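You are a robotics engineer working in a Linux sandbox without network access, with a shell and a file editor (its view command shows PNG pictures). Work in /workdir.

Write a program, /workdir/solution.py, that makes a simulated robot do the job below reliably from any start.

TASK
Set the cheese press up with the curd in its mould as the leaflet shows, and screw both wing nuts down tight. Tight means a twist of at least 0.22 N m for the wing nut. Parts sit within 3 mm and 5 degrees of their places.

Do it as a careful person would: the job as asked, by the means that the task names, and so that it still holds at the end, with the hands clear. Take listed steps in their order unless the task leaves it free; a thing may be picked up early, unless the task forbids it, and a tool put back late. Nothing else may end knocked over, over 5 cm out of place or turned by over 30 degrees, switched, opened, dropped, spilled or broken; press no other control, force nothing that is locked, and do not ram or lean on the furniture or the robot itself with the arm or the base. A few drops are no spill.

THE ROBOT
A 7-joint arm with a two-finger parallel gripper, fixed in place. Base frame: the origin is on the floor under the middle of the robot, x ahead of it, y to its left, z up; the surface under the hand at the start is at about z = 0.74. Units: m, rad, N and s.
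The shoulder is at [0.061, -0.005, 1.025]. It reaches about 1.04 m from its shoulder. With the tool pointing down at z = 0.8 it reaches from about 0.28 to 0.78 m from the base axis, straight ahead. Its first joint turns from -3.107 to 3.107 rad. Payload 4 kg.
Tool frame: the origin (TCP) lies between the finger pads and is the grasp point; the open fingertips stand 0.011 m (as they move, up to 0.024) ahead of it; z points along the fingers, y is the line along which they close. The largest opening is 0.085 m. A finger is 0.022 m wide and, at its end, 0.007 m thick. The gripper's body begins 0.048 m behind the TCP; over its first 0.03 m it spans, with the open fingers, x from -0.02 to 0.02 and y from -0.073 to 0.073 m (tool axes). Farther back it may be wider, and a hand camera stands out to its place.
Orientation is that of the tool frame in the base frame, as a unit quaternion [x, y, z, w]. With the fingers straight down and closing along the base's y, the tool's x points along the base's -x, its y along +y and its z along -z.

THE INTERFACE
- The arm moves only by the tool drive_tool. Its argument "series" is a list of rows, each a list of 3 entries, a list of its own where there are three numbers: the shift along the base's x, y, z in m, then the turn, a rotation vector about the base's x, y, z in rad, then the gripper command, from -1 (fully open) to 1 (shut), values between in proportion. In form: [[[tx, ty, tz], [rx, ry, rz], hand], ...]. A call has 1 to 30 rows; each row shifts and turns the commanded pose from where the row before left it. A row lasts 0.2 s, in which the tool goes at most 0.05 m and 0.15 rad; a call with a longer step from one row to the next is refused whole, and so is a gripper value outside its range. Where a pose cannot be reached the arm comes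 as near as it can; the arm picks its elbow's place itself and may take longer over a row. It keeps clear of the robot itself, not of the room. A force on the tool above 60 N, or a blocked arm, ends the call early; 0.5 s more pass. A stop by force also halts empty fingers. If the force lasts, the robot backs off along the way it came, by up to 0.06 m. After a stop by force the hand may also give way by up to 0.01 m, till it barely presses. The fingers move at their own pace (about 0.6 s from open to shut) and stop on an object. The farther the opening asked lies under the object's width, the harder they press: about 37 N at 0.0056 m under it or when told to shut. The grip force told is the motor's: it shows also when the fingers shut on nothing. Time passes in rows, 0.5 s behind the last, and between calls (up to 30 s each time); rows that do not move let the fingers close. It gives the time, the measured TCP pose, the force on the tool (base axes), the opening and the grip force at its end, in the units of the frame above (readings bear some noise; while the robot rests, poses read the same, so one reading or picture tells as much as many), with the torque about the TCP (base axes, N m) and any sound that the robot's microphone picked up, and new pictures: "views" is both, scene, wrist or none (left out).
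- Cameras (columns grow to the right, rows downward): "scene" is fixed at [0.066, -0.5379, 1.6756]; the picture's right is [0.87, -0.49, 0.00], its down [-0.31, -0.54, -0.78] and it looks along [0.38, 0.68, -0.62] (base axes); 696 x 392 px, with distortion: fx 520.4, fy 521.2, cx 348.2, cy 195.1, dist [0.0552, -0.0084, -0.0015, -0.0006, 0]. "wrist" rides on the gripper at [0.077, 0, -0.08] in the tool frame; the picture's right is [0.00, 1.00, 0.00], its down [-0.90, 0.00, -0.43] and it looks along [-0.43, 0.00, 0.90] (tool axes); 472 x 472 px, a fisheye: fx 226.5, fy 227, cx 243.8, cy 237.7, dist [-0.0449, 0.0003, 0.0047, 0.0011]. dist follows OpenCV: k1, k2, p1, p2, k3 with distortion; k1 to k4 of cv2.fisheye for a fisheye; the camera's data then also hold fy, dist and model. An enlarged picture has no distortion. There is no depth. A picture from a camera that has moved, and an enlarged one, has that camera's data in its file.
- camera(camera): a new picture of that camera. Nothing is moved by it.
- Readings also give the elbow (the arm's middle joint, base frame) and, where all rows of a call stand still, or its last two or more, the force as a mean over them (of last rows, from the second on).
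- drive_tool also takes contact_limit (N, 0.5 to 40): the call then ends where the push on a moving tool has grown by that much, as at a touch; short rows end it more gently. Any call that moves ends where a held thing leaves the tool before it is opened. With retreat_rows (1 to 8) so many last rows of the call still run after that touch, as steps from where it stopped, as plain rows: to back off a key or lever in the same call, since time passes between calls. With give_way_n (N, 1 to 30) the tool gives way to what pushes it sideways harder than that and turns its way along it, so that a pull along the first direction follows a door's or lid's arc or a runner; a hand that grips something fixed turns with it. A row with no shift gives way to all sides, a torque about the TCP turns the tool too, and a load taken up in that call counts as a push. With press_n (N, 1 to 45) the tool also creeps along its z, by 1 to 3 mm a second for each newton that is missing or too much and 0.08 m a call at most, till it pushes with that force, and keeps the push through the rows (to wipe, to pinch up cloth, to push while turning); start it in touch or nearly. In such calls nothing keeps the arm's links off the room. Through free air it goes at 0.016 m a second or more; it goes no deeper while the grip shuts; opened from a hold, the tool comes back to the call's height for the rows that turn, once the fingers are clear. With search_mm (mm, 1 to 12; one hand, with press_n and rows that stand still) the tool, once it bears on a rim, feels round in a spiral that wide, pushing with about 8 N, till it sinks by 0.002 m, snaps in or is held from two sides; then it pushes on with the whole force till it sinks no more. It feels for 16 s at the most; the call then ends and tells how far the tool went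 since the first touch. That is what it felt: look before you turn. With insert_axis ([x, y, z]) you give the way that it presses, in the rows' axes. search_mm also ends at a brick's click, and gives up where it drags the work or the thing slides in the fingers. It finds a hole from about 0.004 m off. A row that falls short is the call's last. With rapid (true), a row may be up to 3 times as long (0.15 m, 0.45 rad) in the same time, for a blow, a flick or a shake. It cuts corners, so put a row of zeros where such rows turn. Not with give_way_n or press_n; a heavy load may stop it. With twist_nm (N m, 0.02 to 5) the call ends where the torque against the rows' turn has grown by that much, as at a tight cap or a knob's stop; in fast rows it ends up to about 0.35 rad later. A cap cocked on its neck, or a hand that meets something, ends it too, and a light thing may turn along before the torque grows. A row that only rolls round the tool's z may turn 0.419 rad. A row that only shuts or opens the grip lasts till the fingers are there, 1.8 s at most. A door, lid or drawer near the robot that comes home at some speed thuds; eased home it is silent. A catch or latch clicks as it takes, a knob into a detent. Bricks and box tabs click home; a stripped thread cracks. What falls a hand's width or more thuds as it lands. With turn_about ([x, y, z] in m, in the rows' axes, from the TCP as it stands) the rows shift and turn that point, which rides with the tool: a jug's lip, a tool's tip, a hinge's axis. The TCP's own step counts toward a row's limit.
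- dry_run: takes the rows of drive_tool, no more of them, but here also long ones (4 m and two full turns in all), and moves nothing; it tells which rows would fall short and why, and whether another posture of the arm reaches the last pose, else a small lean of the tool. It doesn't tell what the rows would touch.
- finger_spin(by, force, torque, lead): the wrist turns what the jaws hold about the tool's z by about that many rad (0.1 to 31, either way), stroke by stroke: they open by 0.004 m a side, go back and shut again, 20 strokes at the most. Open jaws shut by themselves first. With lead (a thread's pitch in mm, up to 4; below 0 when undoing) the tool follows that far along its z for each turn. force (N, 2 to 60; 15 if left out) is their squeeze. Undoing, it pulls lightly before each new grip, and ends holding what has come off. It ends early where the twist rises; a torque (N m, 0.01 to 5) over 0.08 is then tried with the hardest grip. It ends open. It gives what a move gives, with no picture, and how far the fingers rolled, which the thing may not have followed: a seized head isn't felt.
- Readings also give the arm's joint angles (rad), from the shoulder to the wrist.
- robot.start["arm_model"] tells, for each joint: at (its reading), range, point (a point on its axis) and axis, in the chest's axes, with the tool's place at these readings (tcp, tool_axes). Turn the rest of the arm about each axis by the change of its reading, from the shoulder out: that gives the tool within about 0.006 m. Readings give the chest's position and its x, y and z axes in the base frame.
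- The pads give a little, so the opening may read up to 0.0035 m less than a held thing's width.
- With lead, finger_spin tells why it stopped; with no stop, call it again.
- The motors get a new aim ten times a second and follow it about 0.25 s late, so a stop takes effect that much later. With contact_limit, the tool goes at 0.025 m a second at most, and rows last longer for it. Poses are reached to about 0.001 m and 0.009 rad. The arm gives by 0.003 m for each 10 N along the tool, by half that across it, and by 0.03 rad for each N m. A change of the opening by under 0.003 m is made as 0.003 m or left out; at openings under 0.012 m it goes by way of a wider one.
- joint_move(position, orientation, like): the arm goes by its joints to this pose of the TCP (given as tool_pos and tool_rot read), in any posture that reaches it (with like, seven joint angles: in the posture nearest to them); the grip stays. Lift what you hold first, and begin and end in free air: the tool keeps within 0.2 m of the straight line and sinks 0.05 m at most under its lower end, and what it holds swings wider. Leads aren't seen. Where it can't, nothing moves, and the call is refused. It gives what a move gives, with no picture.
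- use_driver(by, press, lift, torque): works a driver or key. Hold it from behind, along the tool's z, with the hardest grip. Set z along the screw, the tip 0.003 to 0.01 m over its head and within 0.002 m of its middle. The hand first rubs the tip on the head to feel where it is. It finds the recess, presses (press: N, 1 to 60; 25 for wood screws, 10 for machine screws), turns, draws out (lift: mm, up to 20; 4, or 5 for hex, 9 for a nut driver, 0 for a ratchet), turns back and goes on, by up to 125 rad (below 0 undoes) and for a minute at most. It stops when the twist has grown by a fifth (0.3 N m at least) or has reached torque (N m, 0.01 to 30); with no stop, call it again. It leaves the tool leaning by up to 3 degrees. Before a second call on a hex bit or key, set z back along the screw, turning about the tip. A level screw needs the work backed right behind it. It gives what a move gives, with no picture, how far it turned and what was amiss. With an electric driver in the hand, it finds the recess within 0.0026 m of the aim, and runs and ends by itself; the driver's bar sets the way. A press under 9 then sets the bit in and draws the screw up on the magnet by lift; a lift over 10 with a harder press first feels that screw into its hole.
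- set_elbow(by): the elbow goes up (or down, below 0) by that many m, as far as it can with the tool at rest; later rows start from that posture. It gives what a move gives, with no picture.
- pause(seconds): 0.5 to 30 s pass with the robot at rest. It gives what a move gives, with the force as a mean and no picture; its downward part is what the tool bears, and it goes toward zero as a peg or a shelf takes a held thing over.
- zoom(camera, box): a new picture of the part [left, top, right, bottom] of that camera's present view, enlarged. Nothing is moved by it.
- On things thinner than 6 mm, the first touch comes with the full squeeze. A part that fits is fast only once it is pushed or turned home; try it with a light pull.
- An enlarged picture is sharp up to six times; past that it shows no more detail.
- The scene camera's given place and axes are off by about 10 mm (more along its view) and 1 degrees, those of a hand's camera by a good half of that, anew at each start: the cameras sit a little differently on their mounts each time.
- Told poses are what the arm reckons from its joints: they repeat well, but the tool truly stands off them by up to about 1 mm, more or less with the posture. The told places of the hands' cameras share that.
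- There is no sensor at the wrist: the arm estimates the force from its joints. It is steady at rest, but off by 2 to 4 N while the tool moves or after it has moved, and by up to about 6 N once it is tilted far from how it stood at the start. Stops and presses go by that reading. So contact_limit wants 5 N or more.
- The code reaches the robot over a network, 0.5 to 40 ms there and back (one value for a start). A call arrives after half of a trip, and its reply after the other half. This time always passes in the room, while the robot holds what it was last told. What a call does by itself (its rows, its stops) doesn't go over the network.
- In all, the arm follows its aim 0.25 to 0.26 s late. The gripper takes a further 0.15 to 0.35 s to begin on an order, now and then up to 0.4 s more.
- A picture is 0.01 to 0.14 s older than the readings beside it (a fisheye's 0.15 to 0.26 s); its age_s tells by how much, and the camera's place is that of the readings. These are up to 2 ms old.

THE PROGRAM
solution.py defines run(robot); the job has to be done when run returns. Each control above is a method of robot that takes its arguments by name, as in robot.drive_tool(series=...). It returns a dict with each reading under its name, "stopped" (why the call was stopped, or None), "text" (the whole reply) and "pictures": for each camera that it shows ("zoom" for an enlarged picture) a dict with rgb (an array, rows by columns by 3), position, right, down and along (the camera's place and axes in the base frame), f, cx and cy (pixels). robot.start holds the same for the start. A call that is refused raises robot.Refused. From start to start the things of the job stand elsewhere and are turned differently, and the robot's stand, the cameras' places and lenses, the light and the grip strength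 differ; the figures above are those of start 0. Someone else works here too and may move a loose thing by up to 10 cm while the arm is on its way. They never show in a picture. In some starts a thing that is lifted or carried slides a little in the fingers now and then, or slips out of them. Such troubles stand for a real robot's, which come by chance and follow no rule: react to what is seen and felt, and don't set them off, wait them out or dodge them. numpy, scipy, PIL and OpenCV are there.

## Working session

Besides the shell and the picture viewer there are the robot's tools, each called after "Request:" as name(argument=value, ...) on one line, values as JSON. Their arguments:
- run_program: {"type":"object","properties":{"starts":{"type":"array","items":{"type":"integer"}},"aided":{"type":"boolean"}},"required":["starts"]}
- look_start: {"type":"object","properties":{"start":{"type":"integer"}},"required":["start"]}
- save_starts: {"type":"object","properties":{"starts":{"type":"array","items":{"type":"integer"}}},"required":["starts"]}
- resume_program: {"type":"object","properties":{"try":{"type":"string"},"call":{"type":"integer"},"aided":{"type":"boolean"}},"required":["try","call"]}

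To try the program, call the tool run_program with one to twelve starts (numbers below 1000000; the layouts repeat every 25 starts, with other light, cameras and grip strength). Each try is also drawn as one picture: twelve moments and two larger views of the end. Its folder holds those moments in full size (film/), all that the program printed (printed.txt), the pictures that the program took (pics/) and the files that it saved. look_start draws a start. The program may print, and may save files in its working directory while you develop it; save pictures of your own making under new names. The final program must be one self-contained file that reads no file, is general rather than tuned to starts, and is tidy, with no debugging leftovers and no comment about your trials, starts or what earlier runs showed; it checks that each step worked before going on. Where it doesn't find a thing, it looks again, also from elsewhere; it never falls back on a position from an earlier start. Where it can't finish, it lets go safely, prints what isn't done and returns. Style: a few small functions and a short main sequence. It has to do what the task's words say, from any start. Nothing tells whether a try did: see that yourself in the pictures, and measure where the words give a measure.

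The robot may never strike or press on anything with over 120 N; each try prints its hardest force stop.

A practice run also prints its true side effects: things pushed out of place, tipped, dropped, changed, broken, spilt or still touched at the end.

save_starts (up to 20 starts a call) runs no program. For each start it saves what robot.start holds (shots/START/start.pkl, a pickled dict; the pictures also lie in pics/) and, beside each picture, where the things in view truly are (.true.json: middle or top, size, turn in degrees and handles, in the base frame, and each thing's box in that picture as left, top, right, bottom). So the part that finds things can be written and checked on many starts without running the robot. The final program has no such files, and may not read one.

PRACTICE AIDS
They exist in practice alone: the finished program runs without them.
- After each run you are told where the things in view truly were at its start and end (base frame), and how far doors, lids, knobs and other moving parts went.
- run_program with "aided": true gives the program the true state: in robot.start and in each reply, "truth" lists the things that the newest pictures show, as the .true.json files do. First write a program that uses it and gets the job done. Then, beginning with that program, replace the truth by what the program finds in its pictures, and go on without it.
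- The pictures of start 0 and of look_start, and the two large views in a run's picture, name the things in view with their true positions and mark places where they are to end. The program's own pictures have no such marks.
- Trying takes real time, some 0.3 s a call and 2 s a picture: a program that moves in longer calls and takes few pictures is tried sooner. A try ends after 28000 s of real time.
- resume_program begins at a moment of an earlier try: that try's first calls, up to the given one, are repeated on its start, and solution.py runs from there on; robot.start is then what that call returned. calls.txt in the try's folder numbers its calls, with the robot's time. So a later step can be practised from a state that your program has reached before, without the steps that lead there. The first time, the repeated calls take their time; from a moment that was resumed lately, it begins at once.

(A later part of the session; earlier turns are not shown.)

```bash
cd /workdir && cat src/f_find.py
```

```text
# ---------------------------------------------------------------- finding things

# For each part: points on a face that shows from above, that face's tone (tint, warmth and brightness)
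# and how much this tone may differ.
WING_FACES = np.array([(x * side, y, z) for x, z in ((0.013, 0.011), (0.016, 0.017)) for y in (-0.002, 0.002) for side in (-1, 1)])
FACES = {
    "base": (circle(0.07, 0.022)[:, :3] * [1.25, 0.84, 1], (0.0, 0.11, 4.57), (0.07, 0.18, 0.5)),
    "dish": (circle(0.02, 0.005), (0.04, 0.23, 5.17), (0.07, 0.18, 0.4)),
    "mould": (circle(0.02, 0.06), (0.0, 0.36, 4.4), (0.08, 0.4, 0.9)),
    "curd": (circle(0.012, 0.037), (0.11, 0.37, 5.15), (0.07, 0.2, 0.55)),
    "follower": (circle(0.019, 0.012), (0.08, 0.64, 4.8), (0.07, 0.25, 0.6)),
    "pusher": (circle(0.012, 0.036), (-0.07, 0.49, 4.45), (0.07, 0.24, 0.55)),
    "bar": (circle(0.01, 0.018), (0.09, 0.65, 4.87), (0.07, 0.25, 0.6)),
    "washer": (circle(0.009, 0.008), (-0.7, 0.9, 4.35), (0.28, 0.35, 0.6)),
    "nut": (WING_FACES, (0.5, 0.95, 4.95), (0.25, 0.6, 0.9)),
    "board": (circle(0.02, 0.008), (0.12, 0.73, 4.73), (0.07, 0.2, 0.4)),
}
OUTLINE_HEIGHT = {"base": 0.023, "dish": 0.022, "mould": 0.06, "curd": 0.042, "follower": 0.012, "pusher": 0.036,
                  "bar": 0.018, "washer": 0.008, "nut": 0.01, "board": 0.008}
TURNS = {"base": np.arange(0, np.pi, 0.06), "bar": np.arange(0, np.pi, 0.05), "nut": np.arange(0, 2 * np.pi, 0.17)}
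ON_ITS_SIDE = frame(0.00875 * Z, np.pi / 2 * X)
ON_A_TOP = np.array([0.005, 0.005, 0.0004, 0.003, 0.003, 0.1])
ANYHOW = np.array([0.003, 0.003, 0.003, 0.15, 0.15, 0.15])
TWO_SIDED = ("mould", "curd", "pusher", "bar", "washer")
IN_THE_HAND = np.array([0.002, 0.0005, 0.002, 0.015, 0.03, 0.015])
CELL = 0.0015
USUAL, ODD = np.array([14., 24, 58]), np.array([28., 20, 14])


class Part:
    """A thing at a pose. One that does not rest on the table in its usual way keeps the views that showed how it lies."""

    def __init__(self, name, pose, views=()):
        self.name, self.shape, self.pose, self.views = name, SHAPES[name], pose, list(views)
        self.points = np.vstack([points_on(solid) for solid in self.shape])
        self.size, self.middle = np.linalg.norm(self.points, axis=1).max(), self.points[:, 2].max() / 2 * Z
        self.litter = NOWHERE

    @property
    def place(self):
        return self.pose[:3, 3]

    def clouds(self):
        return [apply(self.pose, points_on(solid)) for solid in self.shape]


def level_grid(middle, reach, cell):
    count = fft.next_fast_len(int(2 * reach / cell))
    steps = (np.arange(count) - count // 2) * cell
    return middle + np.stack(np.broadcast_arrays(steps, steps[:, None], 0.0), axis=-1)


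def line_chart(views, grid, weights):
    """The edges seen on a flat grid; a complex number holds each one's doubled angle."""
    lines, count = 0, 0
    for view in views:
        tone = sample(view.tone, view.pixels(grid)) * weights
        slope = (cv2.Sobel(tone, -1, 1, 0) + 1j * cv2.Sobel(tone, -1, 0, 1)) / 8
        seen = cv2.erode(view.shows(grid).astype(np.uint8), np.ones((3, 3)))
        lines += seen * (slope ** 2).sum(axis=2) / ((np.abs(slope) ** 2).sum(axis=2) + 1)
        count += seen
    return ndimage.gaussian_filter(lines / np.maximum(count, 1), 0.9)


def stencil(points, ways, size):
    """An outline, as seen along z, as the spectrum of a line chart of that size."""
    kernel, cells = np.zeros((size, size), np.complex64), np.rint(points / CELL).astype(int)
    np.add.at(kernel, (cells[:, 1], cells[:, 0]), -(ways[:, :2] @ [1, 1j]) ** 2)
    kernel /= np.maximum(abs(kernel), 1)
    return fft.fft2(kernel / abs(kernel).sum()).conj()


def peaks(lines, stencils, allowed):
    """The cells of the chart at which an outline shows best, from the best down: score, cell and the stencil's number."""
    spectrum, best, which = fft.fft2(lines.astype(np.complex64)), np.full(lines.shape, -1, np.float32), np.zeros(lines.shape, int)
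    for number, outline in enumerate(stencils):
        score = fft.ifft2(spectrum * outline).real
        which[score > best], best = number, np.maximum(best, score)
    return ranked((best[at], at, which[at]) for at in zip(*np.nonzero(allowed & (best == ndimage.maximum_filter(best, 11)))))


def likely_poses(name, views, middle, reach):
    """Poses on the table at which the part's outline shows best, each with its score."""
    rest, level = ON_ITS_SIDE if name == "nut" else np.eye(4), OUTLINE_HEIGHT[name]
    edges = own_edges(SHAPES[name], rest, 9 * Z)
    edges = edges[(abs(apply(rest, edges[:, :3])[:, 2] - level) < 0.0055) & (abs(edges[:, 3:] @ rest[2, :3]) < 0.5)]
    grid = level_grid(np.r_[middle[:2], TABLE + level], reach + Part(name, rest).size, CELL)
    poses = [frame(turn=turn * Z) @ rest for turn in TURNS.get(name, [0.0])]
    stencils = (stencil(apply(pose, edges[:, :3]), edges[:, 3:] @ pose[:3, :3].T, len(grid)) for pose in poses)
    found = peaks(line_chart(views, grid, USUAL), stencils, np.linalg.norm(grid[..., :2] - middle[:2], axis=2) < reach)
    return [(score, shifted(poses[number], grid[at] - level * Z)) for score, at, number in found[:40]]


def strangeness(name, tones, tipped):
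    """How far these tones are from that of the part's face, which may be in shade if it is tipped: from 0 to 1."""
    _, usual, leeway = FACES[name]
    return np.minimum(1.0, 0.15 * (((tones - usual) / leeway / ((1.2, 1.6, 2.5) if tipped else 1)) ** 2).sum(axis=-1))


def off_colour(name, pose, views, others=()):
    points = apply(pose, FACES[name][0][:, :3])
    tones = np.vstack([sample(view.tone, view.pixels(points))[in_sight(points, view, others)] for view in views])
    return strangeness(name, np.median(tones, axis=0), pose[2, 2] < 0.9) if len(tones) else 0.3


def match_score(name, pose, views, others):
    return agreement(SHAPES[name], pose, views, others) - off_colour(name, pose, views, others)


def showing(views, name, pose):
    """Those of the views that hold a fair share of the part."""
    points = apply(pose, Part(name, pose).points)
    return [view for view in views if view.shows(points).mean() > 0.2]


def curd_rests(top, board):
    """Ways in which the curd may rest with its top at about this place, each with a doubt.

    It stands on the table or on its board, or leans on the board's edge, which tips it away from the board.
    """
    away = (top - board.place) * [1, 1, 0] if board else X
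    far, way = np.linalg.norm(away), np.arctan2(away[1], away[0])
    rests = [(0.2 * (far < 0.063), 0.038, 0, way), (0.1 * (far > 0.05), 0.046, 0, way),
             (0.2 * (not 0.048 < far < 0.08), 0.0425, np.interp(far, [0.056, 0.061, 0.074], [0.31, 0.25, 0.165]), way)]
    rests += [(0.08, 0.043, 0.25, turn) for turn in ALL_ROUND[::3]]
    return [(doubt, frame([*top[:2], TABLE + height], tilt * heading(turn + np.pi / 2)) @ frame(-0.038 * Z))
            for doubt, height, tilt, turn in rests]


def settled(name, pose, views, others):
    """The part's exact pose, from a rough one."""
    if name != "curd":
        return best_fit(SHAPES[name], [(0, pose)], views, ON_A_TOP, 0.005, others)
    guesses = curd_rests(pose[:3, 3], next((other for other in others if other.name == "board"), None))
    return best_fit(SHAPES[name], guesses, views, [0.003, 0.003, 0.0006, 0.02, 0.02, 0.1], 0.003, others)


def in_the_open(place, views, room):
    """Whether no wall or board hides this place from all of the pictures."""
    lines = [np.linspace(view.camera[:3, 3], place + 0.02 * Z, 60) for view in views]
    return not len(room) or any(cdist(line, room).min() > 0.013 for line in lines)


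def find(name, views, middle, reach, others=(), room=()):
    """The best match for the part near middle, away from the other parts, with its score."""
    guesses = [(score - off_colour(name, pose, views), pose) for score, pose in likely_poses(name, views, middle, reach)
               if all(distance(other.shape, other.pose, pose[:3, 3] + 0.005 * Z) > 0.006 for other in others if other.name != "board")]
    matches = [(0.0, None)]
    for _, pose in ranked(guesses):
        near = showing(views, name, pose)
        if near and in_the_open(pose[:3, 3], near, room):
            pose = settled(name, pose, near, others)
            matches.append((match_score(name, pose, near, others), pose))
        if len(matches) > 3 or matches[-1][0] > 0.7:
            break
    return ranked(matches)[0]


def attitudes(part, size):
    """The part turned every way about its middle: for each tilt, the poses and their outlines as an eye above sees them."""
    for tilt in np.radians(np.arange(0, 91 if part.name in TWO_SIDED else 181, 18)):
        poses, stencils = [], []
        for spin in np.radians(np.arange(0, 180, 30)) if part.name in TURNS and 0 < tilt < np.pi else [0]:
            tipped = frame(turn=tilt * X) @ frame(-part.middle, spin * Z)
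            edges = own_edges(part.shape, tipped, 0.33 * Z)
            for turn in np.linspace(0, 2 * np.pi, 60 if part.name == "bar" else 24, endpoint=False):
                poses.append(frame(turn=turn * Z) @ tipped)
                points = apply(poses[-1], edges[:, :3])
                stencils.append(stencil(points / (1 - points[:, 2:] / 0.33), edges[:, 3:] @ poses[-1][:3, :3].T, size))
        yield poses, stencils


def unexplained(view, others):
    """A copy of the view in which the edges of these known parts are blanked out."""
    rest = copy(view)
    rest.clear = view.clear.copy()
    for other in others:
        edges = visible_edges(other.shape, other.pose, view)
        ends = [view.pixels(apply(other.pose, edges[:, :3] + by * edges[:, 3:])) for by in (-0.003, 0.003)]
        cv2.polylines(rest.clear, np.stack(ends, axis=1).round().astype(np.int32), False, 0, 2)
    return rest


def litter_round(place, view, known):
    """Points of the table near this place that show sharp edges of no known part, such as those of a cloth."""
    grid = level_grid(np.r_[place[:2], TABLE + 0.006], 0.06, CELL)
    busy = ndimage.gaussian_filter(abs(line_chart([unexplained(view, known)], grid, 0.17 * USUAL)), 2)
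    points = grid[::2, ::2][busy[::2, ::2] > 0.3]
    return points[in_sight(points, view, known)]


def glimpses(part, rests, places):
    """Rough poses, in any attitude, at which single pictures seem to show the part near those places."""
    tile = level_grid(0 * Z, 0.07 + np.linalg.norm(part.points - part.middle, axis=1).max(), CELL)
    tilts = list(attitudes(part, len(tile)))
    for view, place in [(view, place + part.middle) for view in rests for place in places]:
        eye = view.camera[:3, 3]
        facing = frame(place, swing(Z, eye - place))
        grid = apply(facing, tile)
        alike = view.shows(grid) & (strangeness(part.name, sample(view.tone, view.pixels(grid)), True) < 0.25)
        allowed = (ndimage.uniform_filter(alike * 1.0, int(part.size / CELL)) > 0.2) & (np.linalg.norm(tile, axis=2) < 0.07)
        lines = 0.3 * line_chart([view], grid, ODD) + 0.7 * line_chart([rests[view]], grid, ODD)
        for poses, stencils in tilts if allowed.any() else ():
            for score, at, number in peaks(lines, stencils, allowed)[:2]:
                spot = eye + (grid[at] - eye) * (place[2] - eye[2]) / (grid[at][2] - eye[2])
                pose = shifted(facing, spot - place) @ poses[number]
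                yield score - off_colour(part.name, pose, [view]) / 2, pose, view


def in_depth(part, pose, view, views, others):
    """Both poses that have this outline in one picture, each moved along its line of sight until the others agree."""
    ray, mirror = apply(pose, part.middle) - view.camera[:3, 3], np.eye(4)
    mirror[:3] -= 2 * np.outer(ray, np.r_[ray, -ray @ apply(pose, part.middle)]) / (ray @ ray)
    for way in (pose, mirror @ pose @ np.diag([1, -1, 1, 1])):
        way = fitted(part.shape, way, [view], ANYHOW, (0.003, 0.0015), others)
        trials = [shifted(way, share * ray) for share in np.arange(-0.12, 0.12, 0.008)]
        yield ranked((agreement(part.shape, trial, views) - 5 * unsupported(part, trial, others), trial) for trial in trials)[0][1]


def unsupported(part, pose, others):
    """How far the part would float in the air, or reach into the table or another part."""
    points = apply(pose, part.points)
    return abs(min([points[:, 2].min() - TABLE] + [distance(other.shape, other.pose, points).min() for other in others]))


def right_way_up(part, pose, views, others):
    """Only its bore and the seam of its cap tell the pusher's ends apart. Of two like ends, the upper or nearer is the top."""
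    ways = [pose, pose @ frame(2 * part.middle, np.pi * X)]
    if part.name == "pusher":
        return max(ways, key=lambda way: outline_shown(PUSHER_IN_DETAIL, way, views, others))
    return max(ways, key=lambda way: way[:3, 2] @ (Z - 0.3 * heading(bearing(pose[:3, 3])))) if part.name in TWO_SIDED else pose


def at_rest(part, pose):
    """The pose after the part has tipped over on the table, on to the side that is under its middle."""
    faces, middle = ConvexHull(part.points).equations, apply(pose, part.middle)
    under = faces[np.argmax(faces[:, :3] @ pose[2, :3] / (faces @ np.r_[part.middle, 1])), :3]
    pose = frame(middle, swing(pose[:3, :3] @ under, -Z)) @ shifted(pose, -middle)
    return shifted(pose, -over_the_table(pose, part.points) * Z)


def leading(matches, part, each):
    """The matches from the best down, but no more than so many at each place."""
    middles = []
    for match in ranked(matches):
        middle = apply(match[1], part.middle)
        if sum(np.linalg.norm(middle - other) < 0.03 for other in middles) < each:
            middles.append(middle)
            yield match


def find_fallen(name, views, places, seat, others, room):
    """The best match for a part that may lie anyhow near those places, or have fallen into its seat; with its score."""
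    def judged(guess):
        near = showing(views, name, guess)
        if not near:
            return -1.0, guess
        pose = right_way_up(part, best_fit(part.shape, [(0, guess)], near, ANYHOW, 0.003, others), near, others)
        doubt = 0.25 * (len(near) == 1) + 30 * max(0.0, unsupported(part, pose, others) - 0.002)
        return match_score(name, pose, [rests[view] for view in near], others) - doubt, pose

    def possible(pose, view):
        seen = in_sight(apply(pose, part.points), view, others).mean() > 0.4
        return seen and unsupported(part, pose, others) < 0.025 and in_the_open(pose[:3, 3], [view], room)

    part, rests = Part(name, seat), {view: unexplained(view, others) for view in views}
    hints = [hint for hint in ranked(glimpses(part, rests, places))[:400] if possible(*hint[1:])]
    guesses = [guess for hint in list(leading(hints, part, 8))[:32] for guess in in_depth(part, *hint[1:], views, others)]
    guesses += [seat @ frame(turn=spin * Z) for spin in (ALL_ROUND[:12:2] if name == "nut" else [0])]
    matches, chance = [], np.random.default_rng(0)
    for match in list(leading(map(judged, guesses), part, 1))[:3]:
        match = ranked([match, judged(match[1] @ frame(0.012 * Z, np.pi * X))])[0]
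        for shake in (0.0, 1.5, 1.0, 1.5, 1.0) * 2:
            guess = nudged(match[1], shake * ANYHOW * chance.normal(size=6)) if shake else at_rest(part, match[1])
            match = ranked([match, judged(guess)])[0]
        matches.append(match)
    return ranked(matches)[0]


def stereo_points(first, second, offset):
    """Points of the room, from two fisheye pictures that were taken a few centimetres apart."""
    greys = [cv2.cvtColor(shot["rgb"], cv2.COLOR_RGB2GRAY) for shot in (first, second)]
    here = cv2.goodFeaturesToTrack(greys[0], 4000, 0.001, 3)
    there = cv2.calcOpticalFlowPyrLK(*greys, here, None, winSize=(13, 13))[0]
    back = cv2.calcOpticalFlowPyrLK(*greys[::-1], there, None, winSize=(13, 13))[0]
    cameras, rays = [told_camera(shot) @ offset for shot in (first, second)], []
    for shot, camera, pixels in zip((first, second), cameras, (here, there)):
        slopes = cv2.fisheye.undistortPoints(pixels, *lens_of(shot))[:, 0]
        rays.append(np.c_[slopes, np.ones(len(slopes))] @ camera[:3, :3].T)
    normal, step = np.cross(*rays), (cameras[1] - cameras[0])[:3, 3]
    size = np.linalg.norm(normal, axis=1) + 1e-9
    depth = (np.cross(step, rays[1]) * normal).sum(axis=1) / size ** 2
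    good = (np.linalg.norm(back - here, axis=2)[:, 0] < 0.3) & (abs(normal @ step) / size < 0.002) & (depth > 0.1)
    return (cameras[0][:3, 3] + rays[0] * depth[:, None])[good]


def grain_at(shot, offset, points):
    """The fine texture of a fisheye picture, brought to even strength, where these points would show."""
    grey = np.log(shot["rgb"].sum(axis=2, dtype=np.float32) + 60)
    fine = cv2.GaussianBlur(grey, (0, 0), 1.2) - cv2.GaussianBlur(grey, (0, 0), 3)
    rays = apply(inverse(told_camera(shot) @ offset), points)
    slopes = rays[..., :2] / np.maximum(rays[..., 2:], 0.001)
    pixels = cv2.fisheye.distortPoints(slopes.reshape(1, -1, 2), *lens_of(shot)).reshape(slopes.shape)
    return sample(fine / np.sqrt(cv2.GaussianBlur(fine ** 2, (0, 0), 5) + 1e-5), pixels) * (np.linalg.norm(slopes, axis=-1) < 1.6)


def wall_points(pairs, offset, middle, cloud):
    """Points on the upright plane near middle on which the pairs of pictures agree best; none if they do not agree."""
    grid, chart, best = level_grid(middle, 0.6, 0.005), 0, (0.55, NOWHERE)
    for pair in pairs:
        for height in np.arange(0.03, 0.26, 0.008):
            one, other = (grain_at(shot, offset, grid + height * Z) for shot in pair)
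            chart += np.dstack([2 * one * other, (one ** 2 + other ** 2) * (one * other != 0)])
    distances, along = np.arange(0.15, 0.6, 0.004), np.arange(-0.7, 0.7, 0.014)[:, None]
    for way in np.radians(np.arange(360)):
        lines = distances[:, None, None] * heading(way) + along * heading(way + np.pi / 2)
        alike, seen = sample(chart, (lines[:, 20:-20, :2] + middle[:2] - grid[0, 0, :2]) / 0.005).sum(axis=1).T
        hidden = ((cloud - middle) @ heading(way) > distances[:, None] + 0.03).mean(axis=1)
        scores = alike / (seen + 400) - hidden
        best = max(best, (scores.max(), middle + lines[scores.argmax()]), key=lambda wall: wall[0])
    return np.vstack([best[1] + height * Z for height in np.arange(0, 0.66, 0.02)])


def board_points(cloud):
    """Evenly spread points on the steep boards that the cloud shows, such as the leaflet, down to the table."""
    chance, faces = np.random.default_rng(0), [NOWHERE]
    while len(cloud) > 100:
        a, b, c = cloud[chance.integers(len(cloud), size=(3, 1500))]
        normals = np.cross(b - a, c - a)
        normals /= np.linalg.norm(normals, axis=1, keepdims=True) + 1e-12
        gaps = abs(normals @ cloud.T - (normals * a).sum(axis=1, keepdims=True))
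        steep = np.linalg.norm(normals[:, :2], axis=1) > 0.6
        gap = gaps[((gaps < 0.007).sum(axis=1) * steep).argmax()]
        on, cloud = cloud[gap < 0.01], cloud[gap > 0.025]
        if len(on) < 100:
            break
        middle = on.mean(axis=0)
        normal = np.linalg.svd(on - middle, full_matrices=False)[2][2]
        along = np.cross(normal, Z) / np.linalg.norm(normal[:2])
        up = np.cross(along, normal)
        ends = np.percentile((on - middle) @ along, [1, 99]) + [-0.025, 0.025]
        rises = (np.arange(TABLE, np.percentile(on[:, 2], 99) + 0.02, 0.015) - middle[2]) / up[2]
        faces.append(np.array([middle + far * along + rise * up for far in np.arange(*ends, 0.015) for rise in rises]))
    return np.vstack(faces)


def room_points(pairs, offset, middle):
    """Points on the wall and the boards that stand round middle."""
    cloud = np.vstack([stereo_points(*pair, offset) for pair in pairs])
    cloud = cloud[(np.linalg.norm(cloud - middle, axis=1) < 0.5) & (cloud[:, 2] > TABLE + 0.05)]
    wall = wall_points(pairs, offset, middle, cloud)
    return np.vstack([wall, board_points(cloud[cdist(cloud, wall).min(axis=1, initial=1) > 0.05])])


def in_fingers(name, pose, views, others, slides):
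    """The pose of a held part, which may have slid down or turned between the pads, and how well it shows.

    A small part's distance from the camera is poorly told by its size, so that is taken from where it sat.
    """
    shape, tool, eye = SHAPES[name], views[0].tool, views[0].camera[:3, 3]
    if name == "curd":
        across = (inverse(pose) @ tool)[:, 1]
        shape = [Placed(solid, np.eye(4) - 0.088 * np.outer(across, across)) for solid in shape]
    pads = apply(tool, 0.012 * Z)
    guesses = [(0.02 * bool(slide) + 0.12 * bool(pitch), frame(pads - slide * Z, pitch * tool[:3, 1]) @ shifted(pose, -pads))
               for slide in slides for pitch in (0, -0.2, 0.2)]
    guesses += [(0, shifted(pose, aside * tool[:3, 1])) for aside in (-0.002, 0.002) if name == "dish"]
    seen = best_fit(shape, guesses, views, IN_THE_HAND, 0.0018, others, tool[:3, :3])
    score = agreement(shape, seen, views, others)
    if name in ("dish", "bar"):
        return seen, score
    middle = apply(seen, own_edges(shape, seen, eye)[:, :3]).mean(axis=0)
    ray, moved = (middle - eye) / np.linalg.norm(middle - eye), middle - apply(pose @ inverse(seen), middle)
    too_far, sunk = np.linalg.lstsq(np.vstack([np.c_[ray, -Z], [0.15, 0]]), np.r_[moved, 0], rcond=None)[0]
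    return shifted(seen, -ray * (too_far if 0.002 < sunk < 2 * max(slides) else moved @ ray)), score
```

```bash
cd /workdir && sed -n 1,320p src/h_cell.py
```

```text
# ---------------------------------------------------------------- the work

# For each part: how high it sits over the table, how far above that it first meets the press, and the part
# that centres it.
SEATS = {
    "dish": (0.022, 0.003, "base"),
    "mould": (0.029, 0.004, "dish"),
    "curd": (0.029, 0.06, "mould"),
    "follower": (0.067, 0.022, "mould"),
    "pusher": (0.079, 0.024, "follower"),
    "bar": (0.115, 0.037, "base"),
    "washer": (0.133, 0.019, "base"),
    "nut": (0.148, 0.004, "base"),
}
STEPS = [(name, 0) for name in ("dish", "mould", "curd", "follower", "pusher", "bar")] + [
    (name, side) for name in ("washer", "nut") for side in (-1, 1)]
KIT = ["dish", "mould", "curd", "bar", "follower", "washer", "washer", "nut", "nut", "pusher", "board"]
STATIONS = [(0.43, 0.3), (0.62, 0.25), (0.62, -0.27), (0.43, -0.33)]
MORE_STATIONS = [(0.38, 0.0), (0.52, 0.08), (0.64, -0.06)]
ON_THE_PRESS = np.array([0.002, 0.002, 0.002, 0.03, 0.03, 0.1])
SLIDING = np.array([0.004, 0.004, 1e-5, 1e-5, 1e-5, 0.04])
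FORK, PLAY, TIGHT = 0.022, 0.65, 0.141
AWKWARD = 3


def sure(name):
    """The score from which a match is believed; brass reflects its surroundings, and scores lower."""
    return 0.3 if name == "nut" else 0.45


def carried(name, pose, goal):
    """The least motion that brings the part from its pose to the goal, given its symmetry."""
    if name in ("bar", "base") or (name == "nut" and goal[2, 2] < 0.7):
        moves = [goal @ frame(turn=spin * Z) @ inverse(pose) for spin in (0, np.pi)]
        return max(moves, key=lambda move: np.trace(move[:3, :3]))
    return frame(goal[:3, 3], swing(pose[:3, 2], goal[:3, 2])) @ frame(-pose[:3, 3])


def sits(part, seat):
    """Whether the part is in its seat. Inside the mould there is some play, and little shows of the curd."""
    off, turn = part.place - seat[:3, 3], np.linalg.norm(turn_of(carried(part.name, part.pose, seat)))
    aside = 0.006 if SEATS[part.name][2] == "mould" else 0.003
    high, askew = (0.012, 0.2) if part.name == "curd" else (0.004, 0.1)
    return np.hypot(*off[:2]) < aside and off[2] < high and turn < askew


class Cell:
    """The robot, with what it knows of the room, the press and the loose parts."""

    def __init__(self, robot):
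        self.robot, self.arm = robot, Arm(robot)
        self.eye = Eye(robot, self.arm)
        self.room, self.press, self.loose = NOWHERE, None, []
        self.steps, self.centres, self.barred, self.places = list(STEPS), {"base": np.zeros(3)}, [], []
        self.held, self.hold, self.grip, self.taken_at = None, None, None, None
        self.least_score, self.rounds, self.last = 0.3, 0, None

    def others(self, part):
        return [other for other in [self.press] + self.loose if other is not part]

    def clutter(self, part, place):
        return Clutter(self.room, self.others(part), place, self.barred, part.litter)

    def lost(self, part, how):
        """Forgets where the part is, so that it will be searched for; returns the mishap to raise."""
        self.loose.remove(part)
        return Missed(f"the {part.name} {how}")

    # ------------------------------------------------------------ getting about

    def drive(self, poses, **limits):
        """Runs through poses in free air, and checks that nothing was met or lost on the way."""
        for _ in range(4):
            why = self.arm.follow(poses, **limits)
            if not why:
                return
            if "left the tool" not in why:
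                self.barred.append(poses[-1])
                raise Missed(f"the arm stopped: {why}")
            if self.held:
                self.check_hold()
            nearest = np.argmin([np.linalg.norm(pose - self.arm.aim) for pose in poses])
            poses = route(self.arm.aim, poses[nearest]) + poses[nearest + 1:]
        raise Missed("the part does not stay in the fingers")

    def rise(self):
        if self.arm.aim[2, 3] < OVERHEAD - 0.003:
            top = shifted(self.arm.aim, (OVERHEAD - self.arm.aim[2, 3]) * Z)
            self.drive([pulled_in(pose) for pose in route(self.arm.aim, top, 0.03)])

    def regroup(self):
        """Draws the hand back toward the robot, into a posture that leaves all joints room."""
        direction = bearing(self.arm.aim[:3, 3])
        yaw = np.clip(wrap(lean_and_yaw(self.arm.aim)[1] - direction), -1.5, 1.5)
        for far, up in ((0.38, 0.07), (0.3, 0.1), (0.45, 0.1), (0.3, 0.2)):
            if self.arm.jump(hand_pose(SHOULDER + far * heading(direction) + up * Z, direction + yaw)):
                return

    def high_way(self, goal):
        self.rise()
        start, goal = self.arm.aim, overhead(goal)
        middle = (start + goal)[:3, 3] / 2
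        detours = [middle + by * heading(bearing(middle)) for by in (-0.1, 0.1)]
        return flight(start, goal, hand_shape(self.arm.opening) + WRIST, self.room, detours)

    def low_way(self, goal):
        """A slow way that keeps the held part over the table and just above the other parts."""
        shape = hand_shape(self.arm.opening) + WRIST + [Placed(solid, self.hold) for solid in self.held.shape]
        points = np.vstack([points_on(solid) for solid in shape])
        tops = [np.vstack(part.clouds())[:, 2].max() - TABLE for part in self.loose if part is not self.held]
        poses = flight(self.arm.aim, goal, shape, self.room, self.places,
                       lambda poses: skimming(poses, points, self.press.pose, max(tops + [0.03]) + 0.012))
        return [pulled_in(pose) for leg in zip([self.arm.aim] + poses, poses) for pose in route(*leg, 0.012)]

    def fly(self, goal):
        """Brings the hand over the goal."""
        for way in (self.low_way if self.held else self.high_way, self.high_way):
            try:
                return self.drive(way(goal))
            except Missed as miss:
                if "out of reach" not in str(miss):
                    raise
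                self.rise()
                self.regroup()
        raise Missed("a pose is out of reach")

    def lower(self, goal):
        self.drive([pulled_in(pose) for pose in route(self.arm.aim, goal, 0.01)[:-1]] + [goal], contact_limit=10)

    def look_down(self, far, direction):
        """Puts the camera over a point of the table, looking straight down."""
        self.fly(hand_pose(SHOULDER + (far - 0.035) * heading(direction) + 0.045 * Z, direction, lean_toward(direction, 0.445)))

    # ------------------------------------------------------------ looking round

    def find_press(self):
        scene = self.robot.start["pictures"]["scene"]
        ahead = bearing(scene["position"] + scene["along"] * (TABLE - scene["position"][2]) / scene["along"][2])
        for turn in (0, -0.35, 0.25, -0.7):
            self.look_down(0.52, ahead + turn)
            view = self.eye.zoom(np.array([0, -0.3]), 0.75)
            score, pose = find("base", [view], SHOULDER + 0.62 * heading(ahead + turn), 0.3)
            if score > 0.4:
                return Part("base", frame([*pose[:2, 3], TABLE], turn_of(pose)[2] * Z))
        raise Trouble("the press base is not to be seen")

    def calibrate(self, views):
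        """Measures the camera's offset from pictures of the base from all sides, and then also of the fingers.

        The arm stands a little off its readings, so each picture of the base has some play of its own.
        """
        def scene(changes):
            self.press.pose = nudged(pose, np.r_[changes[:2], 0, 0, 0, changes[2]])
            self.eye.offset = offset @ frame(changes[3:6], changes[6:9])
            for view, play in zip(views + near, np.r_[changes[9:], np.zeros(3 * len(near))].reshape(-1, 3)):
                view.camera = shifted(view.told @ self.eye.offset, play)
            return [(self.press.shape, self.press.pose, view) for view in views] + [
                (pad_sides(view.opening), view.tool, view) for view in near]

        fingers = [self.eye.look_at_fingers(opening) for opening in (0.02, 0.04, 0.06)]
        spread = [0.01, 0.01, 0.05] + [0.006] * 3 + [0.012] * 3 + [0.0003] * 3 * len(views)
        for near, reaches in (([], (0.012, 0.007, 0.004, 0.002)), (fingers, (0.003, 0.002, 0.0012, 0.0006))):
            pose, offset = self.press.pose, self.eye.offset
            scene(adjust(scene, spread, reaches))

    def overview(self, far, turn):
        self.look_down(far, bearing(self.press.place) + turn)
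        return self.eye.zoom(np.array([0, -0.2]), 0.58)

    def survey(self):
        """Finds the base, the walls and boards round it, and the loose parts."""
        self.rise()
        self.regroup()
        self.press = self.find_press()
        ahead, views, pairs = bearing(self.press.place), [], []
        for far, turn in STATIONS:
            views.append(self.overview(far, turn))
            if far > 0.5:
                first = self.eye.whole()
                self.arm.move(shifted(self.arm.aim, -0.035 * np.sign(turn) * heading(ahead + turn + np.pi / 2)))
                pairs.append((first, self.eye.whole()))
        close = []
        for roll in (-1.7, 0, 1.5, 2.5):
            self.fly(backed_off(hand_pose(self.press.place + 0.02 * Z, ahead + roll, lean_toward(ahead, 0.3)), 0.245))
            close.append(self.eye.look(self.press.place + 0.05 * Z, 0.115))
        self.calibrate(views + close)
        self.room = room_points(pairs, self.eye.offset, self.press.place)
        for name in KIT:
            score, pose = find(name, views, self.press.place, 0.42, self.others(None), self.room)
            if score > sure(name):
                self.loose.append(Part(name, pose))
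        self.places = [np.r_[part.place[:2], TABLE] for part in self.loose if part.name in ("pusher", "follower", "bar", "mould", "dish")]

    def look_round(self):
        """Pictures of the whole table, each time from other places. The press is found anew in them."""
        self.rounds += 1
        aside, views = [0.03, 0.06] * heading(2.4 * self.rounds)[:2], []
        for station in STATIONS + MORE_STATIONS:
            try:
                views.append(self.overview(*(station + aside)))
            except Missed as miss:
                print(f"{miss}; looking from elsewhere")
        score, pose = find("base", views, self.press.place, 0.13, room=self.room)
        self.track_press(views, guess=carried("base", self.press.pose, pose) @ self.press.pose if score > 0.2 else None)
        return views

    def track_press(self, views, others=(), guess=None):
        """Measures where the press stands now; it is not fixed, and slides as the nuts get tight."""
        shape, pose = self.press.shape, self.press.pose
        slid = fitted(shape, pose if guess is None else guess, views, SLIDING, (0.01, 0.005), others)
        self.press.pose = best_fit(shape, [(0, pose), (0.02, slid)], views, SLIDING, 0.003, others)

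    def search(self, name, side):
        """Finds a part that may have fallen or been moved."""
        views, others = self.look_round(), self.others(None)
        self.check_last(views)
        score, pose = find(name, views, self.press.place, 0.48, others, self.room)
        if score < 0.75:
            places = [place for place in level_grid(self.press.place + 0.003 * Z, 0.45, 0.1).reshape(-1, 3) if in_the_open(place, views, self.room)]
            places += [apply(self.press.pose, [x, 0, height]) for x in (-0.05, 0.05) for height in (0.025, 0.08, 0.13)]
            odd_score, odd_pose = find_fallen(name, views, places, self.seat(name, side), others, self.room)
            if max(score, odd_score + 0.1) < sure(name):
                raise Missed(f"no {name} is to be seen")
            if odd_score > score + 0.08:
                return Part(name, odd_pose, views)
        pose = right_way_up(Part(name, pose), pose, views, others)
        return Part(name, pose, views if pose[2, 2] < -0.5 else ())

    def choose(self, name, side):
        """The part of that name to take next: a fallen one, else the one that lies nearest to the seat."""
        known = [part for part in self.loose if part.name == name]
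        if len(known) < [step[0] for step in self.steps].count(name):
            known.append(self.search(name, side))
            self.loose.append(known[-1])
        return min(known, key=lambda part: np.linalg.norm(part.place - self.seat(name, side)[:3, 3]) - bool(part.views))

    def sight(self, part):
        """Looks for the part where it was, then round about; returns how far it is from there."""
        before, others = part.place, self.others(part)
        for reach in (0.015,) if part.views else (0.015, 0.13):
            view = self.eye.look(part.place + 0.01 * Z, part.size + reach)
            if part.views:
                pose = best_fit(part.shape, [(0, part.pose)], showing(part.views, part.name, part.pose) + [view], ANYHOW, 0.002, others)
                score = agreement(part.shape, pose, [view], others)
            else:
                score, pose = find(part.name, [view], part.place, reach, others, self.room)
            if score > sure(part.name) * (0.7 if reach < 0.1 else 1):
                part.pose = pose
                part.litter = litter_round(part.place, view, others + [part])
                return np.linalg.norm(part.place - before)
        raise self.lost(part, "is not where it was")

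    def follow_press(self):
        """Finds the press anew. If it has not moved after all, its outline is just faint in this light."""
        before = self.press.place
        self.look_round()
        if np.linalg.norm(self.press.place - before) < 0.003:
            self.least_score *= 0.6

    # ------------------------------------------------------------ taking a part

    def seat(self, name, side=0):
        """Where the part belongs; side is the post, for washers and nuts."""
        height, _, guide = SEATS[name]
        return self.press.pose @ frame(self.centres[guide] * [0.6, 0.6, 0] + [side * POST_X, 0, height])

    def plan_put(self, part, grasp, grip, seat):
        """The price and the hand's pose to let the part go in its seat, or on a spot of the table."""
        clutter = self.clutter(part, seat[:3, 3])
        puts = [seat @ frame(turn=spin * Z) @ grasp for spin in spins_of(part.name, seat)]
        if not on_the_table(seat):
            return best_pose([shifted(put, 0.038 * (part.name == "curd") * Z) for put in puts], clutter, grip.free)
        points = np.vstack([apply(inverse(grasp), part.points), corners_of(hand_shape(grip.width))])
        price, put = best_pose([eased(put, points) for put in puts], clutter, grip.free)
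        return price + 40 * (1 - (put @ inverse(grasp))[:3, 2] @ seat[:3, 2]), put

    def plan_take(self, part, seat, spot=None):
        """The price, the hand's pose and the grip to take the part, from where it is or from that spot, to its seat."""
        pose = part.pose if spot is None else spot
        clutter, best = self.clutter(part, pose[:3, 3]), (np.inf, None, None)
        spins = [0, np.pi] if part.name in ("bar", "nut") else ALL_ROUND
        more = rescue_grasps(part.name) if part.views and on_the_table(seat) else []
        for price, grasp, grip in grasps(part.name, pose, seat) + more:
            fingers, takes = corners_of(hand_shape(grip.width)), [pose @ frame(turn=spin * Z) @ grasp for spin in spins]
            takes = [shifted(take, max(0.0, 0.0005 - over_the_table(take, fingers)) * Z) for take in takes
                     if take[2, 2] < -0.4 and over_the_table(take, fingers) > -0.003]
            if takes and price < best[0]:
                take_price, take = best_pose(takes, clutter, grip.wide)
                if price + take_price < best[0]:
                    put_price = self.plan_put(part, inverse(squared(part, inverse(grasp))), grip, seat)[0]
                    best = least([best, (price + take_price + put_price, take, grip)])
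        return best

    def free_spots(self, part, poses):
        """These poses of the part, at each known place on the table where there is room for it."""
        for spot in [shifted(pose, place) for place in self.places for pose in poses]:
            points = apply(spot, part.points)
            gaps = [distance(other.shape, other.pose, points).min() for other in self.others(part)]
            if min(gaps) > 0.012 and cdist(points, self.room).min(initial=1) > 0.03:
                yield spot

    def better_spot(self, part, seat):
        """A free spot on the table from which a fallen part, or a nut that lies awkwardly, is easier to put on; or None."""
        rests = [[frame(turn=yaw * Z) @ ON_ITS_SIDE for yaw in ALL_ROUND[::2]]] if part.name == "nut" else []
        rests += [[frame(turn=yaw * Z) for yaw in (ALL_ROUND[:12:2] if part.name in TURNS else [0])]] if part.views else []
        best = (self.plan_take(part, seat)[0] - AWKWARD, None)
        for poses in rests:
            spots = list(self.free_spots(part, poses))
            if spots and best[0] > 1.5:
                choices = sorted(((self.plan_take(part, seat, spot)[0], spot) for spot in spots), key=lambda choice: choice[0])
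                best = least([best] + [(price + self.plan_take(part, spot)[0] / 4, spot) for price, spot in choices[:3]])
        return best[1]

    def aim_at(self, part, seat):
        """Plans the grasp and opens the fingers for it; returns the hand's pose."""
        price, take, self.grip = self.plan_take(part, seat)
        if price > 2 * CRASH:
            raise self.lost(part, "cannot be got at")
```

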